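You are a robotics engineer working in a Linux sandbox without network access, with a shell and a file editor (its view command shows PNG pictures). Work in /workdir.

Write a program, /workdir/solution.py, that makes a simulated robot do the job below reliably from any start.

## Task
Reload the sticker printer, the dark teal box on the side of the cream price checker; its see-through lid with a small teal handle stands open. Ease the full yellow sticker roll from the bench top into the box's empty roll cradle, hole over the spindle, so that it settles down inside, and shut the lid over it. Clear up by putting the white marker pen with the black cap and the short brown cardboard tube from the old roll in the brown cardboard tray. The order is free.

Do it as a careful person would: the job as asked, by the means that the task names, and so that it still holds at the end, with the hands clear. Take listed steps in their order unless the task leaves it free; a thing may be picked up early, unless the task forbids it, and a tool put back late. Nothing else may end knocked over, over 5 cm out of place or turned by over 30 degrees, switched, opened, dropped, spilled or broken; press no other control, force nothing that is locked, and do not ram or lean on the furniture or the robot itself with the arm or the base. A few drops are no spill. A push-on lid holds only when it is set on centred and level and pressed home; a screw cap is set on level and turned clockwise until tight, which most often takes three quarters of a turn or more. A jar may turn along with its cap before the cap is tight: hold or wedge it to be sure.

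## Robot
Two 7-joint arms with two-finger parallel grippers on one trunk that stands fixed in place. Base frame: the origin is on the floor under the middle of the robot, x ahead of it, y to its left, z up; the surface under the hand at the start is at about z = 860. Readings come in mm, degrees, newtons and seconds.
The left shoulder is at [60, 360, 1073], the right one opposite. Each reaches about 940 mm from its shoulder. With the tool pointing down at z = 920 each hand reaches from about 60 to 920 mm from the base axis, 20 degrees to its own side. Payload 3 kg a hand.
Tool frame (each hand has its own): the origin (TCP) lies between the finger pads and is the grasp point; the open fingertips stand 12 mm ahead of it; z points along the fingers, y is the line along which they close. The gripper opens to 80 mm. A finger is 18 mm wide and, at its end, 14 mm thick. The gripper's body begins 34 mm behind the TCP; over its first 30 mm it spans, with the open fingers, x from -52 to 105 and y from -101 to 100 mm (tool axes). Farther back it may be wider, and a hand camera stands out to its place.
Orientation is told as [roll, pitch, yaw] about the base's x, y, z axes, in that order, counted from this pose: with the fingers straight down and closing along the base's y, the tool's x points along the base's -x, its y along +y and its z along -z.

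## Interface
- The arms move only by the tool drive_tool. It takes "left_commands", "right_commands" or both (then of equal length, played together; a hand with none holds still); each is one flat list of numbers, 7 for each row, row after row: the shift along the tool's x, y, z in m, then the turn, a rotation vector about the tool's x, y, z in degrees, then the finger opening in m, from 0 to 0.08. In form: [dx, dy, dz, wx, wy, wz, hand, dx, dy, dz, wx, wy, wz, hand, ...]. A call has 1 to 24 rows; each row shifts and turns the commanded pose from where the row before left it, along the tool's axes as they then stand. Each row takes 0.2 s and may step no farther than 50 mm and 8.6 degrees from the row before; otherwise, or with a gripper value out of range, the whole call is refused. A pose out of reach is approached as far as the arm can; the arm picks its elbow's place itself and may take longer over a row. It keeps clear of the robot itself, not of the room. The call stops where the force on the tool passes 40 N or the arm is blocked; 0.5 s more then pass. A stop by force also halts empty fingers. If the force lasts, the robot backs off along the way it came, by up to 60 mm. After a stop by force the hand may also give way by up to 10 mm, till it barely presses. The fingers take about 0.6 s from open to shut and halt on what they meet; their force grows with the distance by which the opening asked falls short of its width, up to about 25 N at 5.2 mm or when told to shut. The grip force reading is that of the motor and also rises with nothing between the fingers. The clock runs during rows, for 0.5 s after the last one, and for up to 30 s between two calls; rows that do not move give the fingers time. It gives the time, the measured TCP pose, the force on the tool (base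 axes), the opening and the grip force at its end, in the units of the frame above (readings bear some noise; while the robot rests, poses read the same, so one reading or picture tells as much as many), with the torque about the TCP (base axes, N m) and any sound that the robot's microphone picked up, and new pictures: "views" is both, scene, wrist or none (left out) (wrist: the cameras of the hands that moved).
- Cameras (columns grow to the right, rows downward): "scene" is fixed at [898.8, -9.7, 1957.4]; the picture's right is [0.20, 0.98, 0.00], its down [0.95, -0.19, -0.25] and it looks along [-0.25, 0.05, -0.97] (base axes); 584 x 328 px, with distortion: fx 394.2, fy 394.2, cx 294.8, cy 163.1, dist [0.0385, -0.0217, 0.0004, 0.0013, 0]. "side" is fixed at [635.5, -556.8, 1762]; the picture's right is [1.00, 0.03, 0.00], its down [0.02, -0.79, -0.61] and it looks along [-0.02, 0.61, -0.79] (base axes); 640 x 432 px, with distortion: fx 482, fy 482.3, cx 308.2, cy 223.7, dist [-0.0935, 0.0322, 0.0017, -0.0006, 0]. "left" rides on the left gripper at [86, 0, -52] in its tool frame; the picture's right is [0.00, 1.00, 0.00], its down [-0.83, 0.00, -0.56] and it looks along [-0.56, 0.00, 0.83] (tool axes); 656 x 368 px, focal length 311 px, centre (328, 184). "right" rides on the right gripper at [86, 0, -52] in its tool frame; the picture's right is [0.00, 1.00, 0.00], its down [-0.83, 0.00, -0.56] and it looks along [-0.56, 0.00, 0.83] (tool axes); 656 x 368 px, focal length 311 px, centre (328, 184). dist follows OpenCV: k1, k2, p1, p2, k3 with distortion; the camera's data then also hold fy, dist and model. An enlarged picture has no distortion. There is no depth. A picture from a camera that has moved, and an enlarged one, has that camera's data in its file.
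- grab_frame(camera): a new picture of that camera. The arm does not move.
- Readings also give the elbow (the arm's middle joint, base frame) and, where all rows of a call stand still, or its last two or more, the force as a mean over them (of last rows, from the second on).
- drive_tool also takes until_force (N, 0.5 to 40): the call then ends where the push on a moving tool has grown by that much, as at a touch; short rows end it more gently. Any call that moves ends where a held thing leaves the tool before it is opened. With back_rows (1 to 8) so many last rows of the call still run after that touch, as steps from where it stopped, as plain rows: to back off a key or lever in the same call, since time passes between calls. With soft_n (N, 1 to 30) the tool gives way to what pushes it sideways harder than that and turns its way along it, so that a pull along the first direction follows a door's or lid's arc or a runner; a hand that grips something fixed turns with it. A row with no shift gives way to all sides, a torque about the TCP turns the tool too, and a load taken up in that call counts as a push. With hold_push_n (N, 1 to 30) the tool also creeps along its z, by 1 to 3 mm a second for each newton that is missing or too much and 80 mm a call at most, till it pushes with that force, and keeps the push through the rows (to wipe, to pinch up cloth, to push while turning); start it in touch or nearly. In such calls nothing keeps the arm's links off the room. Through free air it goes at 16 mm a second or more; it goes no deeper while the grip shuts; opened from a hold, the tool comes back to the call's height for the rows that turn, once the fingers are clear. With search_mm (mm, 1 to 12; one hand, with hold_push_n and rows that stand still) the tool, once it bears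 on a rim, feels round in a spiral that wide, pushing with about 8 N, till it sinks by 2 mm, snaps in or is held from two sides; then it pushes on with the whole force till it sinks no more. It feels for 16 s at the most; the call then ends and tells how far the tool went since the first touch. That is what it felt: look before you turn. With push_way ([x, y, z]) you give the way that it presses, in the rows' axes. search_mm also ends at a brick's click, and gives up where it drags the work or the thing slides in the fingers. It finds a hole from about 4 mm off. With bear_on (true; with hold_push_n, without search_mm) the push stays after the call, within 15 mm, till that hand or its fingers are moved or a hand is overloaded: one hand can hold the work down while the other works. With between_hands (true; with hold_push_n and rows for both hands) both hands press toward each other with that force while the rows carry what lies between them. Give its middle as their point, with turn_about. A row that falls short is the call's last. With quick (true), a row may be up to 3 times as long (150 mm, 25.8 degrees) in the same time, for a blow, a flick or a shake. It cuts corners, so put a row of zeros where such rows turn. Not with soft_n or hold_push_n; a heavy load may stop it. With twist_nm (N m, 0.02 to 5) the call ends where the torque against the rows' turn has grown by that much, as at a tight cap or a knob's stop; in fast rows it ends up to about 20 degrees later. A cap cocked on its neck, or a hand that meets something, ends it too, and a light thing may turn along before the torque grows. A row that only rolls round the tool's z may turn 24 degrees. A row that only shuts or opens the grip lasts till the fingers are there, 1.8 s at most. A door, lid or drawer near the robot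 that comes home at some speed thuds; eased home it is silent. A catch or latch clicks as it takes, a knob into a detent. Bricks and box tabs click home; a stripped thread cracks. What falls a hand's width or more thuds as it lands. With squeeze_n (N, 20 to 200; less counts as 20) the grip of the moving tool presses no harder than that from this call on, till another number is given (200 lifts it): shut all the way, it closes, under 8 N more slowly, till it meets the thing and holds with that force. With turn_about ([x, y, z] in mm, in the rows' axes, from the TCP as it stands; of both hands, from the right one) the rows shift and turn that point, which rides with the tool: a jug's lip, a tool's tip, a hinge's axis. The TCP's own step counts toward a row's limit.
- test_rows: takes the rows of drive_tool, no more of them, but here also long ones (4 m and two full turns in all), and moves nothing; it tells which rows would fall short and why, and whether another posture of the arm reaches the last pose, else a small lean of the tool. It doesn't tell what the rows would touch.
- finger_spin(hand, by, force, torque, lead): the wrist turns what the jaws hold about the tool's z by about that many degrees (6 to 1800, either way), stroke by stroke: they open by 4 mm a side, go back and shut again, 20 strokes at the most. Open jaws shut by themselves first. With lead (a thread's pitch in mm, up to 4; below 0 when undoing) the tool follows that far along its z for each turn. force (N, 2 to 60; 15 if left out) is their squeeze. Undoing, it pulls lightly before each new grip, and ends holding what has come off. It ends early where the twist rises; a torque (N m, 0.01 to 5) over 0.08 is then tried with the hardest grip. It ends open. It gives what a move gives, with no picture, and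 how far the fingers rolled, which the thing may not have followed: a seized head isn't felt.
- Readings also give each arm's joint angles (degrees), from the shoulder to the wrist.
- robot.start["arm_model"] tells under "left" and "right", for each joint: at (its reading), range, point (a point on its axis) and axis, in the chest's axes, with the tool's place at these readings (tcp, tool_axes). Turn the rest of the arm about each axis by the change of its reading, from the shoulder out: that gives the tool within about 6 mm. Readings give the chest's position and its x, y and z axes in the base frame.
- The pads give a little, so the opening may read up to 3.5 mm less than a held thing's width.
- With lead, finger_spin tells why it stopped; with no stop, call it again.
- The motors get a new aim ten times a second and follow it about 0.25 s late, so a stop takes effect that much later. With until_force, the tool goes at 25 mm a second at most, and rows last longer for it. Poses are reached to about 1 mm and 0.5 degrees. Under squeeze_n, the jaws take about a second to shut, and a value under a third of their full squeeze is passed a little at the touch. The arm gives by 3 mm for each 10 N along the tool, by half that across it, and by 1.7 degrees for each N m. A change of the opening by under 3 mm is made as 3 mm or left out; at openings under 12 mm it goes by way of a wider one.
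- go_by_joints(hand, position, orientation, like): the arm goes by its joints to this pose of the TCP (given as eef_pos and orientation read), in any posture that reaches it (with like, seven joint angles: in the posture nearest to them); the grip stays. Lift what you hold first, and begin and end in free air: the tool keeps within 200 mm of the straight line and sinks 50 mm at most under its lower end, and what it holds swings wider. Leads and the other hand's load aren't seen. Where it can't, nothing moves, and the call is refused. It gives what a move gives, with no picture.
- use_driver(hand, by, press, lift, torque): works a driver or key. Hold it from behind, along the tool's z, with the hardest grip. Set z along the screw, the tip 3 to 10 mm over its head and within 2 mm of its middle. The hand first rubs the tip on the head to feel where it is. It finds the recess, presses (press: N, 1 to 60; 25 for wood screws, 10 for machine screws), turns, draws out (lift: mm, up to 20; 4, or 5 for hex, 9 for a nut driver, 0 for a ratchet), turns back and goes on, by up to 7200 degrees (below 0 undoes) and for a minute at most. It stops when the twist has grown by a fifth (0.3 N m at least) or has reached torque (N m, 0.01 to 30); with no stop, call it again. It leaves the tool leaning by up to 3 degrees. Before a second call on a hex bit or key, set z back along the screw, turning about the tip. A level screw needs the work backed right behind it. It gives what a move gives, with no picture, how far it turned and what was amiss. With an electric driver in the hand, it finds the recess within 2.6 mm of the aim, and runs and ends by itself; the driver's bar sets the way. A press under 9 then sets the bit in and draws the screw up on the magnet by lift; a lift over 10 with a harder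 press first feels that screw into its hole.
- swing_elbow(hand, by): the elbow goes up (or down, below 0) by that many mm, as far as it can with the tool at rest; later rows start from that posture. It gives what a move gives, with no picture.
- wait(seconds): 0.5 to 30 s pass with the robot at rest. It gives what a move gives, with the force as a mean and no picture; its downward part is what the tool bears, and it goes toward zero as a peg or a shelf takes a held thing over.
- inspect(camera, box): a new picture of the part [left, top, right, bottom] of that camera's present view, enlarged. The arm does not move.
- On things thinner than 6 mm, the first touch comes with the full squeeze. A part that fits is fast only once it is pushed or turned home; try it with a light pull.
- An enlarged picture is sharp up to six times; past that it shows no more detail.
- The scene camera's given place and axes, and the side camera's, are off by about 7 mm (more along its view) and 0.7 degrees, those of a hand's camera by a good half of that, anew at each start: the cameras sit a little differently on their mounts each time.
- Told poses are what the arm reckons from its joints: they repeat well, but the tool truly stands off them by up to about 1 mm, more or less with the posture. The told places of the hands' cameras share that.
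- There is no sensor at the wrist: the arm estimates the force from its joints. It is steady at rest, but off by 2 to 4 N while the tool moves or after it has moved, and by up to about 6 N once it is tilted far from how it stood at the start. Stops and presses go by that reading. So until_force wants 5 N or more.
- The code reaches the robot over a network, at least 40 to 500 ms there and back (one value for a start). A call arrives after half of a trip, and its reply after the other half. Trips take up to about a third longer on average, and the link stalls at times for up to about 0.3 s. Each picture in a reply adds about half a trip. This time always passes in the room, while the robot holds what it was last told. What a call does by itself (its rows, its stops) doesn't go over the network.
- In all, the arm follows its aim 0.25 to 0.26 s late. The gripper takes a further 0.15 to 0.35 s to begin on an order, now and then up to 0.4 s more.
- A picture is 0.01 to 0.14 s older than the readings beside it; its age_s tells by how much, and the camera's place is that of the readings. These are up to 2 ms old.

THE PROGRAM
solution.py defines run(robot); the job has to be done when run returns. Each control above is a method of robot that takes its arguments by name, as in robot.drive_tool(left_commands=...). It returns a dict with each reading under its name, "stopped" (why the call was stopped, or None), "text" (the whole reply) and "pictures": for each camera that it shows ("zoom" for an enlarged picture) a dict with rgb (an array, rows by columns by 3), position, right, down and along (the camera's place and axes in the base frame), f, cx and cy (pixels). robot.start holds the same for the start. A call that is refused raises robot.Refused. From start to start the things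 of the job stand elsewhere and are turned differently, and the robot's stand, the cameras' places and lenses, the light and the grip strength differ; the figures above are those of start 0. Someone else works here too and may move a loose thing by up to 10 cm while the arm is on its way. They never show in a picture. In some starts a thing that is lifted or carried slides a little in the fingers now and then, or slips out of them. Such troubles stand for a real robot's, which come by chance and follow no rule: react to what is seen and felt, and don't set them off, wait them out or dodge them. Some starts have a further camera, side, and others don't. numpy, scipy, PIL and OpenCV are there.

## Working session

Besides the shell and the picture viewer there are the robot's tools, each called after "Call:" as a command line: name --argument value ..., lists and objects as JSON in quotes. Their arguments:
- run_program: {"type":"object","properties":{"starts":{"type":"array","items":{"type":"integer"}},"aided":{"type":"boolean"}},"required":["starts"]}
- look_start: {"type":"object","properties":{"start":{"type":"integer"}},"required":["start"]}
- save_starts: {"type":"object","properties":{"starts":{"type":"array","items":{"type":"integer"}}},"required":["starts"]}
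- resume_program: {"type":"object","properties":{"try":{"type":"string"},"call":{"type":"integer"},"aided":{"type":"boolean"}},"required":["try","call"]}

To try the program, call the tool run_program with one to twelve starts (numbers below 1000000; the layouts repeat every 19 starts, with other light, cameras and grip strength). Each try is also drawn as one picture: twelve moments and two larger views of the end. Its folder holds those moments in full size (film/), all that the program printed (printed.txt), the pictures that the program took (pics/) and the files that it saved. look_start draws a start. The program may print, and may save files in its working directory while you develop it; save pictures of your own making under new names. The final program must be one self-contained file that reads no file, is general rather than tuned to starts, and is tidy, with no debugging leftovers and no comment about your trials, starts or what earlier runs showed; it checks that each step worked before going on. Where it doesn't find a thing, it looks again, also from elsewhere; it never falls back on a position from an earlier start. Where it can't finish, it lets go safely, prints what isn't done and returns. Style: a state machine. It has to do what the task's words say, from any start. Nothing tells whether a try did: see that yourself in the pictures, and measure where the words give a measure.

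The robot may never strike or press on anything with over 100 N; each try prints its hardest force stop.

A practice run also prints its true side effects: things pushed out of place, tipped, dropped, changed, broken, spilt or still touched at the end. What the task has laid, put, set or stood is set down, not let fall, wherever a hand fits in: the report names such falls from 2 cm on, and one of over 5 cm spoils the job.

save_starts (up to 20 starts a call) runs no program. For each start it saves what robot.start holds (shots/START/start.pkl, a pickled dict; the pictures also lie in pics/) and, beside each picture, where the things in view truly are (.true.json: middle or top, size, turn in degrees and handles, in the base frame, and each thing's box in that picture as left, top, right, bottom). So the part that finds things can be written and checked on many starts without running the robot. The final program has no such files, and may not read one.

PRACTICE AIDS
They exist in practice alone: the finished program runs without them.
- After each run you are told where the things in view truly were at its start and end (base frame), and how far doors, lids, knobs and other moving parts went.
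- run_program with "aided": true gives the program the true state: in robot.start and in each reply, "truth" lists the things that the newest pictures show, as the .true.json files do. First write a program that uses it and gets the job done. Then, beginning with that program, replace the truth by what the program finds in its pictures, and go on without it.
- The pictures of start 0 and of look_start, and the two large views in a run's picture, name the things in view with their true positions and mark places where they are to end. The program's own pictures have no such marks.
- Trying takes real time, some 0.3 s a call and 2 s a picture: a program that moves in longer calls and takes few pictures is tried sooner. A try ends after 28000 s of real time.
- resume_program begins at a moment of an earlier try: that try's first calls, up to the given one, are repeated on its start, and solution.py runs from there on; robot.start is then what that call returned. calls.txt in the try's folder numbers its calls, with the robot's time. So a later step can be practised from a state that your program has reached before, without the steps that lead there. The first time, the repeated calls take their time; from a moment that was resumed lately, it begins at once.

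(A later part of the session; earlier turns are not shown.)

```bash
cd /workdir; mkdir -p dev; cat > dev/summ.py <<'E'
import json,glob,pickle,sys
import numpy as np
for i in map(int,sys.argv[1:]):
    s=pickle.load(open(f'shots/{i}/start.pkl','rb'))
    th={}
    for f in glob.glob(f'shots/{i}/pics/*.true.json'):
        for t in json.load(open(f))['things']:
            th.setdefault(t['name'],t)
    print('==',i,list(s['pictures']),s['left_eef_pos'],s['right_eef_pos'],s['left_orientation'],s['right_orientation'],s['chest position'],s['chest axes'][0])
    for n,t in th.items():
        if 'green tea' in n and 'centre' in t: print('    ',n,t['centre']); continue
        print('  ',n,{k:v for k,v in t.items() if k not in('name','box','moves','shut_open','tilt') or (k=='tilt' and v)})
E
python3 dev/summ.py $(seq 0 18) | cut -c1-220
```

```text
== 0 ['scene', 'right', 'left', 'side'] [600.8, 308.4, 1175.4] [555.7, -243.2, 1218.9] [0.0, 0.0, -0.1] [0.0, 0.0, 0.0] [-0.1, 0.1, 1072.8] [1.0, -0.0004, 0.0]
   sticker roll {'centre': [741.0, 93.0, 882.0], 'size': [52.0, 52.0, 44.0], 'yaw': 124.0, 'foot_top_z': [860.0, 904.0]}
   sticker roll bay {'top': [667.0, -224.0, 905.0], 'size': [65.0, 66.0], 'yaw': 180.0}
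   sticker roll lid {'centre': [667.0, -288.0, 1013.0], 'handles': [[667.0, -317.0, 1044.0]], 'axis': [1.0, 0.0, 0.0], 'pivot': [668.0, -273.0, 959.0], 'now': 105.0}
   marker pen {'centre': [874.0, 314.0, 869.0], 'size': [135.0, 20.0, 18.0], 'yaw': -33.0, 'foot_top_z': [860.0, 878.0]}
   cardboard delivery tray {'centre': [900.0, 150.0, 887.0], 'size': [215.0, 150.0, 55.0], 'yaw': 180.0, 'foot_top_z': [860.0, 915.0]}
   empty roll core {'centre': [677.0, 281.0, 882.0], 'size': [27.0, 27.0, 44.0], 'yaw': -95.0, 'foot_top_z': [860.0, 904.0]}
   print button {'centre': [737.0, -217.0, 1011.0], 'handles': [[737.0, -217.0, 1015.0]], 'axis': [0.0, 0.0, -1.0], 'now': -0.0}
   power button {'centre': [793.0, -217.0, 1011.0], 'handles': [[793.0, -217.0, 1015.0]], 'axis': [0.0, 0.0, -1.0], 'now': -0.0}
   battery pack {'centre': [604.0, -220.0, 897.0], 'size': [38.0, 70.0, 34.0], 'yaw': 180.0, 'foot_top_z': [880.0, 914.0]}
     green tea price tag [650.0, -542.0, 1105.0]
     green tea bottle [491.0, -606.0, 1203.0]
== 1 ['scene', 'right', 'left', 'side'] [539.5, 222.6, 1192.8] [529.9, -196.7, 1261.4] [0.0, 0.1, -0.1] [-0.1, 0.0, 0.0] [0.1, 0.1, 1073.0] [1.0, -0.0004, 0.0]
   sticker roll {'centre': [755.0, 167.0, 882.0], 'size': [52.0, 52.0, 44.0], 'yaw': 139.0, 'foot_top_z': [860.0, 904.0]}
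   sticker roll bay {'top': [717.0, -224.0, 905.0], 'size': [65.0, 66.0], 'yaw': 180.0}
   sticker roll lid {'centre': [717.0, -288.0, 1013.0], 'handles': [[717.0, -317.0, 1044.0]], 'axis': [1.0, 0.0, 0.0], 'pivot': [718.0, -273.0, 959.0], 'now': 105.0}
   marker pen {'centre': [830.0, 292.0, 869.0], 'size': [135.0, 20.0, 18.0], 'yaw': 8.0, 'foot_top_z': [860.0, 878.0]}
   cardboard delivery tray {'centre': [950.0, 150.0, 887.0], 'size': [215.0, 150.0, 55.0], 'yaw': 180.0, 'foot_top_z': [860.0, 915.0]}
   empty roll core {'centre': [811.0, 95.0, 882.0], 'size': [27.0, 27.0, 44.0], 'yaw': -51.0, 'foot_top_z': [860.0, 904.0]}
   print button {'centre': [787.0, -217.0, 1011.0], 'handles': [[787.0, -217.0, 1015.0]], 'axis': [0.0, 0.0, -1.0], 'now': -0.0}
   battery pack {'centre': [654.0, -220.0, 897.0], 'size': [38.0, 70.0, 34.0], 'yaw': 180.0, 'foot_top_z': [880.0, 914.0]}
   sponge {'centre': [660.0, 10.0, 876.0], 'corners': [[682.0, -40.0, 863.0], [697.0, 49.0, 863.0], [638.0, 59.0, 877.0], [623.0, -29.0, 889.0]], 'top_z': 892.0}
   power button {'centre': [843.0, -217.0, 1011.0], 'handles': [[843.0, -217.0, 1015.0]], 'axis': [0.0, 0.0, -1.0], 'now': -0.0}
   bottle cap {'centre': [541.0, -606.0, 1272.0], 'size': [40.0, 39.0, 16.0], 'yaw': -166.0, 'foot_top_z': [1263.0, 1280.0]}
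     green tea bottle [541.0, -606.0, 1203.0]
     green tea price tag [700.0, -542.0, 1105.0]
== 2 ['scene', 'right', 'left', 'side'] [536.8, 220.5, 1261.6] [537.6, -224.4, 1245.9] [0.0, 0.0, 0.0] [0.0, 0.0, -0.1] [-0.0, -0.1, 1073.1] [1.0, -0.0004, 0.0]
   sticker roll {'centre': [581.0, 139.0, 882.0], 'size': [52.0, 52.0, 44.0], 'yaw': -155.0, 'foot_top_z': [860.0, 904.0]}
   sticker roll bay {'top': [667.0, -224.0, 905.0], 'size': [65.0, 66.0], 'yaw': 180.0}
   sticker roll lid {'centre': [667.0, -288.0, 1013.0], 'handles': [[667.0, -317.0, 1044.0]], 'axis': [1.0, 0.0, 0.0], 'pivot': [668.0, -273.0, 959.0], 'now': 105.0}
   marker pen {'centre': [761.0, 293.0, 869.0], 'size': [135.0, 20.0, 18.0], 'yaw': 89.0, 'foot_top_z': [860.0, 878.0]}
   cardboard delivery tray {'centre': [900.0, 150.0, 887.0], 'size': [215.0, 150.0, 55.0], 'yaw': 180.0, 'foot_top_z': [860.0, 915.0]}
   empty roll core {'centre': [593.0, 222.0, 882.0], 'size': [27.0, 27.0, 44.0], 'yaw': -19.0, 'foot_top_z': [860.0, 904.0]}
   print button {'centre': [737.0, -217.0, 1011.0], 'handles': [[737.0, -217.0, 1015.0]], 'axis': [0.0, 0.0, -1.0], 'now': -0.0}
   power button {'centre': [793.0, -217.0, 1011.0], 'handles': [[793.0, -217.0, 1015.0]], 'axis': [0.0, 0.0, -1.0], 'now': -0.0}
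   battery pack {'centre': [604.0, -220.0, 897.0], 'size': [38.0, 70.0, 34.0], 'yaw': 180.0, 'foot_top_z': [880.0, 914.0]}
     green tea price tag [650.0, -542.0, 1105.0]
     green tea bottle [491.0, -606.0, 1203.0]
== 3 ['scene', 'right', 'left', 'side'] [549.1, 237.2, 1212.6] [577.4, -322.5, 1278.3] [0.0, 0.1, -0.1] [0.0, 0.0, 0.0] [0.0, 0.1, 1072.9] [1.0, -0.0004, 0.0]
   sticker roll {'centre': [738.0, 55.0, 882.0], 'size': [52.0, 52.0, 44.0], 'yaw': 140.0, 'foot_top_z': [860.0, 904.0]}
   sticker roll bay {'top': [667.0, -224.0, 905.0], 'size': [65.0, 66.0], 'yaw': 180.0}
   sticker roll lid {'centre': [667.0, -288.0, 1013.0], 'handles': [[667.0, -317.0, 1044.0]], 'axis': [1.0, 0.0, 0.0], 'pivot': [668.0, -273.0, 959.0], 'now': 105.0}
   marker pen {'centre': [954.0, 286.0, 869.0], 'size': [135.0, 20.0, 18.0], 'yaw': -21.0, 'foot_top_z': [860.0, 878.0]}
   cardboard delivery tray {'centre': [900.0, 150.0, 887.0], 'size': [215.0, 150.0, 55.0], 'yaw': 180.0, 'foot_top_z': [860.0, 915.0]}
   empty roll core {'centre': [663.0, 270.0, 882.0], 'size': [27.0, 27.0, 44.0], 'yaw': 42.0, 'foot_top_z': [860.0, 904.0]}
     green tea price tag [650.0, -542.0, 1105.0]
   bottle cap {'centre': [619.0, -609.0, 1272.0], 'size': [40.0, 39.0, 16.0], 'yaw': -172.0, 'foot_top_z': [1263.0, 1280.0]}
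     green tea bottle [619.0, -609.0, 1203.0]
== 4 ['scene', 'right', 'left', 'side'] [514.2, 161.7, 1240.6] [480.1, -233.6, 1212.2] [0.0, 0.0, 0.0] [0.0, 0.0, 0.0] [-0.0, -0.0, 1073.0] [1.0, -0.0004, 0.0]
   sticker roll {'centre': [616.0, 147.0, 882.0], 'size': [52.0, 52.0, 44.0], 'yaw': 6.0, 'foot_top_z': [860.0, 904.0]}
   sticker roll bay {'top': [667.0, -224.0, 905.0], 'size': [65.0, 66.0], 'yaw': 180.0}
   sticker roll lid {'centre': [667.0, -288.0, 1013.0], 'handles': [[667.0, -317.0, 1044.0]], 'axis': [1.0, 0.0, 0.0], 'pivot': [668.0, -273.0, 959.0], 'now': 105.0}
   marker pen {'centre': [829.0, 302.0, 869.0], 'size': [135.0, 20.0, 18.0], 'yaw': 9.0, 'foot_top_z': [860.0, 878.0]}
   cardboard delivery tray {'centre': [900.0, 150.0, 887.0], 'size': [215.0, 150.0, 55.0], 'yaw': 180.0, 'foot_top_z': [860.0, 915.0]}
   empty roll core {'centre': [631.0, 253.0, 882.0], 'size': [27.0, 27.0, 44.0], 'yaw': 13.0, 'foot_top_z': [860.0, 904.0]}
   print button {'centre': [737.0, -217.0, 1011.0], 'handles': [[737.0, -217.0, 1015.0]], 'axis': [0.0, 0.0, -1.0], 'now': -0.0}
   battery pack {'centre': [604.0, -220.0, 897.0], 'size': [38.0, 70.0, 34.0], 'yaw': 180.0, 'foot_top_z': [880.0, 914.0]}
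     green tea price tag [650.0, -542.0, 1105.0]
   power button {'centre': [793.0, -217.0, 1011.0], 'handles': [[793.0, -217.0, 1015.0]], 'axis': [0.0, 0.0, -1.0], 'now': -0.0}
     green tea bottle [491.0, -606.0, 1203.0]
   bottle cap {'centre': [491.0, -606.0, 1272.0], 'size': [40.0, 39.0, 16.0], 'yaw': -166.0, 'foot_top_z': [1263.0, 1280.0]}
== 5 ['scene', 'right', 'left', 'side'] [552.1, 155.7, 1188.6] [538.5, -261.3, 1223.9] [0.0, 0.0, 0.0] [0.0, 0.0, 0.0] [-0.1, 0.1, 1073.0] [1.0, 0.0, 0.0]
   sticker roll {'centre': [641.0, 112.0, 882.0], 'size': [52.0, 52.0, 44.0], 'yaw': -29.0, 'foot_top_z': [860.0, 904.0]}
   sticker roll bay {'top': [668.0, -224.0, 905.0], 'size': [65.0, 66.0], 'yaw': -180.0}
   sticker roll lid {'centre': [667.0, -288.0, 1013.0], 'handles': [[667.0, -316.0, 1044.0]], 'axis': [1.0, 0.0, 0.0], 'pivot': [668.0, -273.0, 959.0], 'now': 105.0}
   marker pen {'centre': [890.0, 328.0, 869.0], 'size': [135.0, 20.0, 18.0], 'yaw': 177.0, 'foot_top_z': [860.0, 878.0]}
   cardboard delivery tray {'centre': [900.0, 150.0, 887.0], 'size': [215.0, 150.0, 55.0], 'yaw': -180.0, 'foot_top_z': [860.0, 915.0]}
   empty roll core {'centre': [728.0, 27.0, 882.0], 'size': [27.0, 27.0, 44.0], 'yaw': -111.0, 'foot_top_z': [860.0, 904.0]}
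   print button {'centre': [737.0, -217.0, 1011.0], 'handles': [[737.0, -217.0, 1015.0]], 'axis': [0.0, 0.0, -1.0], 'now': -0.0}
     green tea price tag [650.0, -542.0, 1105.0]
   power button {'centre': [793.0, -217.0, 1011.0], 'handles': [[793.0, -217.0, 1015.0]], 'axis': [0.0, 0.0, -1.0], 'now': -0.0}
   battery pack {'centre': [605.0, -220.0, 897.0], 'size': [38.0, 70.0, 34.0], 'yaw': -180.0, 'foot_top_z': [880.0, 914.0]}
     green tea bottle [491.0, -606.0, 1203.0]
   sponge {'centre': [610.0, 10.0, 876.0], 'corners': [[632.0, -39.0, 863.0], [647.0, 49.0, 863.0], [588.0, 59.0, 877.0], [573.0, -29.0, 889.0]], 'top_z': 892.0}
== 6 ['scene', 'right', 'left', 'side'] [509.3, 234.1, 1220.0] [510.0, -226.6, 1211.7] [0.0, 0.0, 0.0] [0.0, 0.0, -0.1] [0.0, 0.1, 1073.1] [1.0, -0.0004, 0.0]
   sticker roll {'centre': [639.0, 179.0, 882.0], 'size': [52.0, 52.0, 44.0], 'yaw': -10.0, 'foot_top_z': [860.0, 904.0]}
   sticker roll bay {'top': [667.0, -224.0, 905.0], 'size': [65.0, 66.0], 'yaw': 180.0}
   sticker roll lid {'centre': [667.0, -288.0, 1013.0], 'handles': [[667.0, -317.0, 1044.0]], 'axis': [1.0, 0.0, 0.0], 'pivot': [668.0, -273.0, 959.0], 'now': 105.0}
   marker pen {'centre': [735.0, 228.0, 869.0], 'size': [135.0, 20.0, 18.0], 'yaw': 110.0, 'foot_top_z': [860.0, 878.0]}
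   cardboard delivery tray {'centre': [900.0, 150.0, 887.0], 'size': [215.0, 150.0, 55.0], 'yaw': 180.0, 'foot_top_z': [860.0, 915.0]}
   empty roll core {'centre': [753.0, 41.0, 882.0], 'size': [27.0, 27.0, 44.0], 'yaw': -136.0, 'foot_top_z': [860.0, 904.0]}
   print button {'centre': [737.0, -217.0, 1011.0], 'handles': [[737.0, -217.0, 1015.0]], 'axis': [0.0, 0.0, -1.0], 'now': -0.0}
   battery pack {'centre': [604.0, -220.0, 897.0], 'size': [38.0, 70.0, 34.0], 'yaw': 180.0, 'foot_top_z': [880.0, 914.0]}
   power button {'centre': [793.0, -217.0, 1011.0], 'handles': [[793.0, -217.0, 1015.0]], 'axis': [0.0, 0.0, -1.0], 'now': -0.0}
     green tea price tag [650.0, -542.0, 1105.0]
     green tea bottle [491.0, -606.0, 1203.0]
== 7 ['scene', 'right', 'left', 'side'] [587.0, 196.6, 1283.0] [583.3, -247.0, 1254.0] [0.0, 0.1, -0.1] [0.0, 0.0, -0.1] [-0.1, -0.1, 1072.9] [1.0, -0.0004, 0.0]
   sticker roll {'centre': [586.0, 146.0, 882.0], 'size': [52.0, 52.0, 44.0], 'yaw': 10.0, 'foot_top_z': [860.0, 904.0]}
   sticker roll bay {'top': [667.0, -224.0, 905.0], 'size': [65.0, 66.0], 'yaw': 180.0}
   sticker roll lid {'centre': [667.0, -288.0, 1013.0], 'handles': [[667.0, -317.0, 1044.0]], 'axis': [1.0, 0.0, 0.0], 'pivot': [668.0, -273.0, 959.0], 'now': 105.0}
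   marker pen {'centre': [755.0, 277.0, 869.0], 'size': [135.0, 20.0, 18.0], 'yaw': -6.0, 'foot_top_z': [860.0, 878.0]}
   cardboard delivery tray {'centre': [900.0, 150.0, 887.0], 'size': [215.0, 150.0, 55.0], 'yaw': 180.0, 'foot_top_z': [860.0, 915.0]}
   empty roll core {'centre': [518.0, 217.0, 882.0], 'size': [27.0, 27.0, 44.0], 'yaw': -150.0, 'foot_top_z': [860.0, 904.0]}
   print button {'centre': [737.0, -217.0, 1011.0], 'handles': [[737.0, -217.0, 1015.0]], 'axis': [0.0, 0.0, -1.0], 'now': -0.0}
   power button {'centre': [793.0, -217.0, 1011.0], 'handles': [[793.0, -217.0, 1015.0]], 'axis': [0.0, 0.0, -1.0], 'now': -0.0}
     green tea price tag [650.0, -542.0, 1105.0]
   battery pack {'centre': [604.0, -220.0, 897.0], 'size': [38.0, 70.0, 34.0], 'yaw': 180.0, 'foot_top_z': [880.0, 914.0]}
   bottle cap {'centre': [619.0, -609.0, 1272.0], 'size': [40.0, 39.0, 16.0], 'yaw': -172.0, 'foot_top_z': [1263.0, 1280.0]}
     green tea bottle [619.0, -609.0, 1203.0]
== 8 ['scene', 'right', 'left', 'side'] [641.5, 238.6, 1221.9] [586.3, -248.5, 1259.4] [0.0, 0.0, -0.1] [0.0, 0.1, 0.0] [-0.0, -0.0, 1072.9] [1.0, -0.0004, 0.0]
   sticker roll {'centre': [725.0, 86.0, 882.0], 'size': [52.0, 52.0, 44.0], 'yaw': -44.0, 'foot_top_z': [860.0, 904.0]}
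   sticker roll bay {'top': [667.0, -224.0, 905.0], 'size': [65.0, 66.0], 'yaw': 180.0}
   sticker roll lid {'centre': [667.0, -288.0, 1013.0], 'handles': [[667.0, -317.0, 1044.0]], 'axis': [1.0, 0.0, 0.0], 'pivot': [668.0, -273.0, 959.0], 'now': 105.0}
   marker pen {'centre': [780.0, 241.0, 869.0], 'size': [135.0, 20.0, 18.0], 'yaw': -97.0, 'foot_top_z': [860.0, 878.0]}
   cardboard delivery tray {'centre': [946.0, 168.0, 887.0], 'size': [215.0, 150.0, 55.0], 'yaw': -172.0, 'foot_top_z': [860.0, 915.0]}
   empty roll core {'centre': [590.0, 120.0, 882.0], 'size': [27.0, 27.0, 44.0], 'yaw': 89.0, 'foot_top_z': [860.0, 904.0]}
   print button {'centre': [737.0, -217.0, 1011.0], 'handles': [[737.0, -217.0, 1015.0]], 'axis': [0.0, 0.0, -1.0], 'now': -0.0}
   power button {'centre': [793.0, -217.0, 1011.0], 'handles': [[793.0, -217.0, 1015.0]], 'axis': [0.0, 0.0, -1.0], 'now': -0.0}
     green tea price tag [650.0, -542.0, 1105.0]
   battery pack {'centre': [604.0, -220.0, 897.0], 'size': [38.0, 70.0, 34.0], 'yaw': 180.0, 'foot_top_z': [880.0, 914.0]}
     green tea bottle [619.0, -609.0, 1203.0]
== 9 ['scene', 'right', 'left', 'side'] [561.9, 150.1, 1180.4] [550.8, -363.5, 1239.4] [0.0, 0.0, 0.1] [0.0, 0.0, 0.0] [-0.0, -0.1, 1073.0] [1.0, 0.0, 0.0]
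   sticker roll {'centre': [719.0, -9.0, 882.0], 'size': [52.0, 52.0, 44.0], 'yaw': -88.0, 'foot_top_z': [860.0, 904.0]}
   sticker roll bay {'top': [668.0, -324.0, 905.0], 'size': [65.0, 66.0], 'yaw': -180.0}
   sticker roll lid {'centre': [667.0, -388.0, 1013.0], 'handles': [[667.0, -416.0, 1044.0]], 'axis': [1.0, 0.0, 0.0], 'pivot': [668.0, -373.0, 959.0], 'now': 105.0}
   marker pen {'centre': [786.0, 171.0, 869.0], 'size': [135.0, 20.0, 18.0], 'yaw': 7.0, 'foot_top_z': [860.0, 878.0]}
   cardboard delivery tray {'centre': [900.0, 50.0, 887.0], 'size': [215.0, 150.0, 55.0], 'yaw': -180.0, 'foot_top_z': [860.0, 915.0]}
   empty roll core {'centre': [747.0, 221.0, 882.0], 'size': [27.0, 27.0, 44.0], 'yaw': 10.0, 'foot_top_z': [860.0, 904.0]}
   print button {'centre': [737.0, -317.0, 1011.0], 'handles': [[737.0, -317.0, 1015.0]], 'axis': [0.0, 0.0, -1.0], 'now': -0.0}
     green tea price tag [650.0, -642.0, 1105.0]
   power button {'centre': [793.0, -317.0, 1011.0], 'handles': [[793.0, -317.0, 1015.0]], 'axis': [0.0, 0.0, -1.0], 'now': -0.0}
   battery pack {'centre': [605.0, -320.0, 897.0], 'size': [38.0, 70.0, 34.0], 'yaw': -180.0, 'foot_top_z': [880.0, 914.0]}
   bottle cap {'centre': [491.0, -706.0, 1272.0], 'size': [40.0, 39.0, 16.0], 'yaw': -166.0, 'foot_top_z': [1263.0, 1280.0]}
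     green tea bottle [491.0, -706.0, 1203.0]
== 10 ['scene', 'right', 'left', 'side'] [472.8, 110.5, 1242.5] [577.1, -290.8, 1215.3] [0.1, 0.0, 0.2] [0.0, 0.0, 0.0] [-0.0, 0.1, 1073.0] [1.0, 0.0, 0.0]
   sticker roll {'centre': [768.0, 16.0, 882.0], 'size': [52.0, 52.0, 44.0], 'yaw': -151.0, 'foot_top_z': [860.0, 904.0]}
   sticker roll bay {'top': [718.0, -274.0, 905.0], 'size': [65.0, 66.0], 'yaw': -180.0}
   sticker roll lid {'centre': [717.0, -338.0, 1013.0], 'handles': [[717.0, -366.0, 1044.0]], 'axis': [1.0, 0.0, 0.0], 'pivot': [718.0, -323.0, 959.0], 'now': 105.0}
   marker pen {'centre': [961.0, 272.0, 869.0], 'size': [135.0, 20.0, 18.0], 'yaw': 160.0, 'foot_top_z': [860.0, 878.0]}
   cardboard delivery tray {'centre': [950.0, 100.0, 887.0], 'size': [215.0, 150.0, 55.0], 'yaw': -180.0, 'foot_top_z': [860.0, 915.0]}
   empty roll core {'centre': [652.0, 218.0, 882.0], 'size': [27.0, 27.0, 44.0], 'yaw': 54.0, 'foot_top_z': [860.0, 904.0]}
   print button {'centre': [787.0, -267.0, 1011.0], 'handles': [[787.0, -267.0, 1015.0]], 'axis': [0.0, 0.0, -1.0], 'now': -0.0}
   battery pack {'centre': [655.0, -270.0, 897.0], 'size': [38.0, 70.0, 34.0], 'yaw': -180.0, 'foot_top_z': [880.0, 914.0]}
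   power button {'centre': [843.0, -267.0, 1011.0], 'handles': [[843.0, -267.0, 1015.0]], 'axis': [0.0, 0.0, -1.0], 'now': -0.0}
     green tea price tag [700.0, -592.0, 1105.0]
     green tea bottle [541.0, -656.0, 1203.0]
   bottle cap {'centre': [541.0, -656.0, 1272.0], 'size': [40.0, 39.0, 16.0], 'yaw': -166.0, 'foot_top_z': [1263.0, 1280.0]}
== 11 ['scene', 'right', 'left', 'side'] [553.5, 240.5, 1189.9] [490.3, -173.1, 1194.8] [0.0, 0.0, 0.0] [0.0, 0.0, 0.0] [-0.1, 0.1, 1073.0] [1.0, 0.0, 0.0]
   sticker roll {'centre': [722.0, 111.0, 882.0], 'size': [52.0, 52.0, 44.0], 'yaw': -50.0, 'foot_top_z': [860.0, 904.0]}
   sticker roll bay {'top': [668.0, -224.0, 905.0], 'size': [65.0, 66.0], 'yaw': -180.0}
   sticker roll lid {'centre': [667.0, -288.0, 1013.0], 'handles': [[667.0, -316.0, 1044.0]], 'axis': [1.0, 0.0, 0.0], 'pivot': [668.0, -273.0, 959.0], 'now': 105.0}
   marker pen {'centre': [777.0, 244.0, 869.0], 'size': [135.0, 20.0, 18.0], 'yaw': -64.0, 'foot_top_z': [860.0, 878.0]}
   cardboard delivery tray {'centre': [976.0, 179.0, 887.0], 'size': [215.0, 150.0, 55.0], 'yaw': 179.0, 'foot_top_z': [860.0, 915.0]}
   empty roll core {'centre': [667.0, 331.0, 882.0], 'size': [27.0, 27.0, 44.0], 'yaw': 42.0, 'foot_top_z': [860.0, 904.0]}
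   print button {'centre': [737.0, -217.0, 1011.0], 'handles': [[737.0, -217.0, 1015.0]], 'axis': [0.0, 0.0, -1.0], 'now': -0.0}
   battery pack {'centre': [605.0, -220.0, 897.0], 'size': [38.0, 70.0, 34.0], 'yaw': -180.0, 'foot_top_z': [880.0, 914.0]}
   power button {'centre': [793.0, -217.0, 1011.0], 'handles': [[793.0, -217.0, 1015.0]], 'axis': [0.0, 0.0, -1.0], 'now': -0.0}
   sponge {'centre': [610.0, 10.0, 876.0], 'corners': [[632.0, -39.0, 863.0], [647.0, 49.0, 863.0], [588.0, 59.0, 877.0], [573.0, -29.0, 889.0]], 'top_z': 892.0}
     green tea price tag [650.0, -542.0, 1105.0]
     green tea bottle [491.0, -606.0, 1203.0]
   bottle cap {'centre': [491.0, -606.0, 1272.0], 'size': [40.0, 39.0, 16.0], 'yaw': -166.0, 'foot_top_z': [1263.0, 1280.0]}
== 12 ['scene', 'right', 'left', 'side'] [542.7, 159.6, 1215.5] [458.2, -241.7, 1211.8] [0.0, 0.0, 0.0] [0.0, 0.0, 0.1] [-0.1, 0.1, 1072.6] [1.0, 0.0, 0.0]
   sticker roll {'centre': [701.0, 48.0, 882.0], 'size': [52.0, 52.0, 44.0], 'yaw': 98.0, 'foot_top_z': [860.0, 904.0]}
   sticker roll bay {'top': [668.0, -224.0, 905.0], 'size': [65.0, 66.0], 'yaw': -180.0}
   sticker roll lid {'centre': [667.0, -288.0, 1013.0], 'handles': [[667.0, -316.0, 1044.0]], 'axis': [1.0, 0.0, 0.0], 'pivot': [668.0, -273.0, 959.0], 'now': 105.0}
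   marker pen {'centre': [914.0, 302.0, 869.0], 'size': [135.0, 20.0, 18.0], 'yaw': 62.0, 'foot_top_z': [860.0, 878.0]}
   cardboard delivery tray {'centre': [900.0, 150.0, 887.0], 'size': [215.0, 150.0, 55.0], 'yaw': -180.0, 'foot_top_z': [860.0, 915.0]}
   empty roll core {'centre': [561.0, 201.0, 882.0], 'size': [27.0, 27.0, 44.0], 'yaw': 30.0, 'foot_top_z': [860.0, 904.0]}
   print button {'centre': [737.0, -217.0, 1011.0], 'handles': [[737.0, -217.0, 1015.0]], 'axis': [0.0, 0.0, -1.0], 'now': -0.0}
   battery pack {'centre': [605.0, -220.0, 897.0], 'size': [38.0, 70.0, 34.0], 'yaw': -180.0, 'foot_top_z': [880.0, 914.0]}
     green tea bottle [491.0, -606.0, 1203.0]
   bottle cap {'centre': [491.0, -606.0, 1272.0], 'size': [40.0, 39.0, 16.0], 'yaw': -166.0, 'foot_top_z': [1263.0, 1280.0]}
     green tea price tag [650.0, -542.0, 1105.0]
   sponge {'centre': [610.0, 10.0, 876.0], 'corners': [[632.0, -39.0, 863.0], [647.0, 49.0, 863.0], [588.0, 59.0, 877.0], [573.0, -29.0, 889.0]], 'top_z': 892.0}
   power button {'centre': [793.0, -217.0, 1011.0], 'handles': [[793.0, -217.0, 1015.0]], 'axis': [0.0, 0.0, -1.0], 'now': -0.0}
== 13 ['scene', 'right', 'left', 'side'] [526.2, 243.1, 1246.0] [565.0, -289.1, 1194.2] [0.0, 0.0, 0.0] [0.0, 0.0, 0.0] [0.1, -0.2, 1073.1] [1.0, 0.0, 0.0]
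   sticker roll {'centre': [742.0, 131.0, 882.0], 'size': [52.0, 52.0, 44.0], 'yaw': 160.0, 'foot_top_z': [860.0, 904.0]}
   sticker roll bay {'top': [668.0, -224.0, 905.0], 'size': [65.0, 66.0], 'yaw': -180.0}
   sticker roll lid {'centre': [667.0, -288.0, 1013.0], 'handles': [[667.0, -316.0, 1044.0]], 'axis': [1.0, 0.0, 0.0], 'pivot': [668.0, -273.0, 959.0], 'now': 105.0}
   marker pen {'centre': [822.0, 289.0, 869.0], 'size': [135.0, 20.0, 18.0], 'yaw': -27.0, 'foot_top_z': [860.0, 878.0]}
   cardboard delivery tray {'centre': [900.0, 150.0, 887.0], 'size': [215.0, 150.0, 55.0], 'yaw': -180.0, 'foot_top_z': [860.0, 915.0]}
   empty roll core {'centre': [556.0, 128.0, 882.0], 'size': [27.0, 27.0, 44.0], 'yaw': 96.0, 'foot_top_z': [860.0, 904.0]}
   print button {'centre': [737.0, -217.0, 1011.0], 'handles': [[737.0, -217.0, 1015.0]], 'axis': [0.0, 0.0, -1.0], 'now': -0.0}
     green tea price tag [650.0, -542.0, 1105.0]
   power button {'centre': [793.0, -217.0, 1011.0], 'handles': [[793.0, -217.0, 1015.0]], 'axis': [0.0, 0.0, -1.0], 'now': -0.0}
   battery pack {'centre': [605.0, -220.0, 897.0], 'size': [38.0, 70.0, 34.0], 'yaw': -180.0, 'foot_top_z': [880.0, 914.0]}
     green tea bottle [555.0, -612.0, 1203.0]
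   bottle cap {'centre': [555.0, -612.0, 1272.0], 'size': [40.0, 39.0, 16.0], 'yaw': 165.0, 'foot_top_z': [1263.0, 1280.0]}
== 14 ['scene', 'right', 'left', 'side'] [587.6, 198.1, 1228.6] [506.7, -280.1, 1270.8] [0.0, 0.0, 0.0] [0.0, 0.0, 0.0] [-0.0, -0.1, 1073.0] [1.0, 0.0, 0.0]
   sticker roll {'centre': [721.0, 113.0, 882.0], 'size': [52.0, 52.0, 44.0], 'yaw': 28.0, 'foot_top_z': [860.0, 904.0]}
   sticker roll bay {'top': [668.0, -224.0, 905.0], 'size': [65.0, 66.0], 'yaw': -180.0}
   sticker roll lid {'centre': [667.0, -288.0, 1013.0], 'handles': [[667.0, -316.0, 1044.0]], 'axis': [1.0, 0.0, 0.0], 'pivot': [668.0, -273.0, 959.0], 'now': 105.0}
   marker pen {'centre': [903.0, 289.0, 869.0], 'size': [135.0, 20.0, 18.0], 'yaw': -23.0, 'foot_top_z': [860.0, 878.0]}
   cardboard delivery tray {'centre': [900.0, 150.0, 887.0], 'size': [215.0, 150.0, 55.0], 'yaw': -180.0, 'foot_top_z': [860.0, 915.0]}
   empty roll core {'centre': [770.0, 326.0, 882.0], 'size': [27.0, 27.0, 44.0], 'yaw': 74.0, 'foot_top_z': [860.0, 904.0]}
   bottle cap {'centre': [491.0, -606.0, 1272.0], 'size': [40.0, 39.0, 16.0], 'yaw': -166.0, 'foot_top_z': [1263.0, 1280.0]}
     green tea bottle [491.0, -606.0, 1203.0]
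     green tea price tag [650.0, -542.0, 1105.0]
   print button {'centre': [737.0, -217.0, 1011.0], 'handles': [[737.0, -217.0, 1015.0]], 'axis': [0.0, 0.0, -1.0], 'now': -0.0}
== 15 ['scene', 'right', 'left', 'side'] [498.9, 248.7, 1220.0] [593.9, -206.1, 1260.2] [0.0, 0.0, 0.0] [0.0, 0.0, 0.0] [0.0, 0.0, 1072.9] [1.0, -0.0004, 0.0]
   sticker roll {'centre': [741.0, 141.0, 882.0], 'size': [52.0, 52.0, 44.0], 'yaw': -158.0, 'foot_top_z': [860.0, 904.0]}
   sticker roll bay {'top': [667.0, -224.0, 905.0], 'size': [65.0, 66.0], 'yaw': 180.0}
   sticker roll lid {'centre': [667.0, -288.0, 1013.0], 'handles': [[667.0, -317.0, 1044.0]], 'axis': [1.0, 0.0, 0.0], 'pivot': [668.0, -273.0, 959.0], 'now': 105.0}
   marker pen {'centre': [815.0, 294.0, 869.0], 'size': [135.0, 20.0, 18.0], 'yaw': -48.0, 'foot_top_z': [860.0, 878.0]}
   cardboard delivery tray {'centre': [900.0, 150.0, 887.0], 'size': [215.0, 150.0, 55.0], 'yaw': 180.0, 'foot_top_z': [860.0, 915.0]}
   empty roll core {'centre': [549.0, 220.0, 882.0], 'size': [27.0, 27.0, 44.0], 'yaw': -165.0, 'foot_top_z': [860.0, 904.0]}
   print button {'centre': [737.0, -217.0, 1011.0], 'handles': [[737.0, -217.0, 1015.0]], 'axis': [0.0, 0.0, -1.0], 'now': -0.0}
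   power button {'centre': [793.0, -217.0, 1011.0], 'handles': [[793.0, -217.0, 1015.0]], 'axis': [0.0, 0.0, -1.0], 'now': -0.0}
   battery pack {'centre': [604.0, -220.0, 897.0], 'size': [38.0, 70.0, 34.0], 'yaw': 180.0, 'foot_top_z': [880.0, 914.0]}
     green tea price tag [650.0, -542.0, 1105.0]
   bottle cap {'centre': [619.0, -609.0, 1272.0], 'size': [40.0, 39.0, 16.0], 'yaw': -172.0, 'foot_top_z': [1263.0, 1280.0]}
     green tea bottle [619.0, -609.0, 1203.0]
== 16 ['scene', 'right', 'left', 'side'] [500.1, 164.2, 1183.6] [557.5, -264.0, 1253.5] [0.0, 0.0, 0.0] [0.0, 0.0, -0.1] [0.1, -0.0, 1073.2] [1.0, 0.0, 0.0]
   sticker roll {'centre': [575.0, 86.0, 882.0], 'size': [52.0, 52.0, 44.0], 'yaw': -74.0, 'foot_top_z': [860.0, 904.0]}
   sticker roll bay {'top': [668.0, -274.0, 905.0], 'size': [65.0, 66.0], 'yaw': -180.0}
   sticker roll lid {'centre': [667.0, -338.0, 1013.0], 'handles': [[667.0, -366.0, 1044.0]], 'axis': [1.0, 0.0, 0.0], 'pivot': [668.0, -323.0, 959.0], 'now': 105.0}
   marker pen {'centre': [863.0, 211.0, 869.0], 'size': [135.0, 20.0, 18.0], 'yaw': -12.0, 'foot_top_z': [860.0, 878.0]}
   cardboard delivery tray {'centre': [900.0, 100.0, 887.0], 'size': [215.0, 150.0, 55.0], 'yaw': -180.0, 'foot_top_z': [860.0, 915.0]}
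   empty roll core {'centre': [551.0, 171.0, 882.0], 'size': [27.0, 27.0, 44.0], 'yaw': 117.0, 'foot_top_z': [860.0, 904.0]}
   print button {'centre': [737.0, -267.0, 1011.0], 'handles': [[737.0, -267.0, 1015.0]], 'axis': [0.0, 0.0, -1.0], 'now': -0.0}
   power button {'centre': [793.0, -267.0, 1011.0], 'handles': [[793.0, -267.0, 1015.0]], 'axis': [0.0, 0.0, -1.0], 'now': -0.0}
   battery pack {'centre': [605.0, -270.0, 897.0], 'size': [38.0, 70.0, 34.0], 'yaw': -180.0, 'foot_top_z': [880.0, 914.0]}
     green tea price tag [650.0, -592.0, 1105.0]
   sponge {'centre': [610.0, -40.0, 876.0], 'corners': [[632.0, -89.0, 863.0], [647.0, -1.0, 863.0], [588.0, 9.0, 877.0], [573.0, -79.0, 889.0]], 'top_z': 892.0}
   bottle cap {'centre': [555.0, -662.0, 1272.0], 'size': [40.0, 39.0, 16.0], 'yaw': 165.0, 'foot_top_z': [1263.0, 1280.0]}
     green tea bottle [491.0, -656.0, 1203.0]
== 17 ['scene', 'right', 'left', 'side'] [584.7, 259.5, 1174.7] [629.8, -226.7, 1183.2] [0.0, 0.0, 0.0] [0.0, 0.0, 0.0] [0.1, -0.1, 1073.0] [1.0, -0.0004, 0.0]
   sticker roll {'centre': [621.0, 138.0, 882.0], 'size': [52.0, 52.0, 44.0], 'yaw': -43.0, 'foot_top_z': [860.0, 904.0]}
   sticker roll bay {'top': [667.0, -224.0, 905.0], 'size': [65.0, 66.0], 'yaw': 180.0}
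   sticker roll lid {'centre': [667.0, -288.0, 1013.0], 'handles': [[667.0, -317.0, 1044.0]], 'axis': [1.0, 0.0, 0.0], 'pivot': [668.0, -273.0, 959.0], 'now': 105.0}
   marker pen {'centre': [853.0, 296.0, 869.0], 'size': [135.0, 20.0, 18.0], 'yaw': -136.0, 'foot_top_z': [860.0, 878.0]}
   cardboard delivery tray {'centre': [900.0, 150.0, 887.0], 'size': [215.0, 150.0, 55.0], 'yaw': 180.0, 'foot_top_z': [860.0, 915.0]}
   empty roll core {'centre': [738.0, 225.0, 882.0], 'size': [27.0, 27.0, 44.0], 'yaw': 38.0, 'foot_top_z': [860.0, 904.0]}
   print button {'centre': [737.0, -217.0, 1011.0], 'handles': [[737.0, -217.0, 1015.0]], 'axis': [0.0, 0.0, -1.0], 'now': -0.0}
   power button {'centre': [793.0, -217.0, 1011.0], 'handles': [[793.0, -217.0, 1015.0]], 'axis': [0.0, 0.0, -1.0], 'now': -0.0}
   battery pack {'centre': [604.0, -220.0, 897.0], 'size': [38.0, 70.0, 34.0], 'yaw': 180.0, 'foot_top_z': [880.0, 914.0]}
     green tea price tag [650.0, -542.0, 1105.0]
     green tea bottle [619.0, -609.0, 1203.0]
   sponge {'centre': [610.0, 10.0, 876.0], 'corners': [[632.0, -40.0, 863.0], [647.0, 49.0, 863.0], [588.0, 59.0, 877.0], [573.0, -29.0, 889.0]], 'top_z': 892.0}
   bottle cap {'centre': [683.0, -606.0, 1272.0], 'size': [40.0, 39.0, 16.0], 'yaw': 148.0, 'foot_top_z': [1263.0, 1280.0]}
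== 18 ['scene', 'right', 'left', 'side'] [660.3, 207.7, 1225.5] [524.3, -179.8, 1179.8] [0.0, 0.0, 0.0] [0.0, 0.1, -0.2] [0.2, -0.0, 1072.8] [1.0, -0.0004, 0.0]
   sticker roll {'centre': [686.0, 178.0, 882.0], 'size': [52.0, 52.0, 44.0], 'yaw': -128.0, 'foot_top_z': [860.0, 904.0]}
   sticker roll bay {'top': [667.0, -224.0, 905.0], 'size': [65.0, 66.0], 'yaw': 180.0}
   sticker roll lid {'centre': [667.0, -288.0, 1013.0], 'handles': [[667.0, -317.0, 1044.0]], 'axis': [1.0, 0.0, 0.0], 'pivot': [668.0, -273.0, 959.0], 'now': 105.0}
   marker pen {'centre': [944.0, 317.0, 869.0], 'size': [135.0, 20.0, 18.0], 'yaw': -6.0, 'foot_top_z': [860.0, 878.0]}
   cardboard delivery tray {'centre': [900.0, 150.0, 887.0], 'size': [215.0, 150.0, 55.0], 'yaw': 180.0, 'foot_top_z': [860.0, 915.0]}
   empty roll core {'centre': [844.0, 323.0, 882.0], 'size': [27.0, 27.0, 44.0], 'yaw': 19.0, 'foot_top_z': [860.0, 904.0]}
   print button {'centre': [737.0, -217.0, 1011.0], 'handles': [[737.0, -217.0, 1015.0]], 'axis': [0.0, 0.0, -1.0], 'now': -0.0}
   battery pack {'centre': [604.0, -220.0, 897.0], 'size': [38.0, 70.0, 34.0], 'yaw': 180.0, 'foot_top_z': [880.0, 914.0]}
   power button {'centre': [793.0, -217.0, 1011.0], 'handles': [[793.0, -217.0, 1015.0]], 'axis': [0.0, 0.0, -1.0], 'now': -0.0}
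   sponge {'centre': [610.0, 10.0, 876.0], 'corners': [[632.0, -40.0, 863.0], [647.0, 49.0, 863.0], [588.0, 59.0, 877.0], [573.0, -29.0, 889.0]], 'top_z': 892.0}
     green tea price tag [650.0, -542.0, 1105.0]
     green tea bottle [491.0, -606.0, 1203.0]
   bottle cap {'centre': [491.0, -606.0, 1272.0], 'size': [40.0, 39.0, 16.0], 'yaw': -166.0, 'foot_top_z': [1263.0, 1280.0]}
```

```bash
cd /workdir; cat > dev/mont.py <<'E'
import cv2,sys,numpy as np
def mont(files,cols,out,scale=1.0,labels=None):
    ims=[cv2.imread(f) if isinstance(f,str) else f for f in files]
    h=max(i.shape[0] for i in ims if i is not None);w=max(i.shape[1] for i in ims if i is not None)
    rows=(len(ims)+cols-1)//cols
    M=np.zeros((rows*h,cols*w,3),np.uint8)
    for k,i in enumerate(ims):
        if i is None: continue
        i=i.copy()
        if labels: cv2.putText(i,str(labels[k]),(4,18),0,0.6,(0,0,255),2)
        M[k//cols*h:k//cols*h+i.shape[0],k%cols*w:k%cols*w+i.shape[1]]=i
    if scale!=1: M=cv2.resize(M,None,fx=scale,fy=scale,interpolation=cv2.INTER_AREA if scale<1 else cv2.INTER_CUBIC)
    cv2.imwrite(out,M)
if __name__=='__main__':
    mont(sys.argv[4:],int(sys.argv[2]),sys.argv[1],float(sys.argv[3]),[f.split('/')[-3]+'/'+f.split('/')[-1][:-4] if f.count('/')>1 else f for f in sys.argv[4:]])
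E
python3 dev/mont.py dev/m1.png 3 1 $(for i in $(seq 0 8); do echo shots/$i/pics/000_scene.png; done)
python3 dev/mont.py dev/m2.png 3 1 $(for i in $(seq 9 18); do echo shots/$i/pics/000_scene.png; done)
```

```text
(no output)
```

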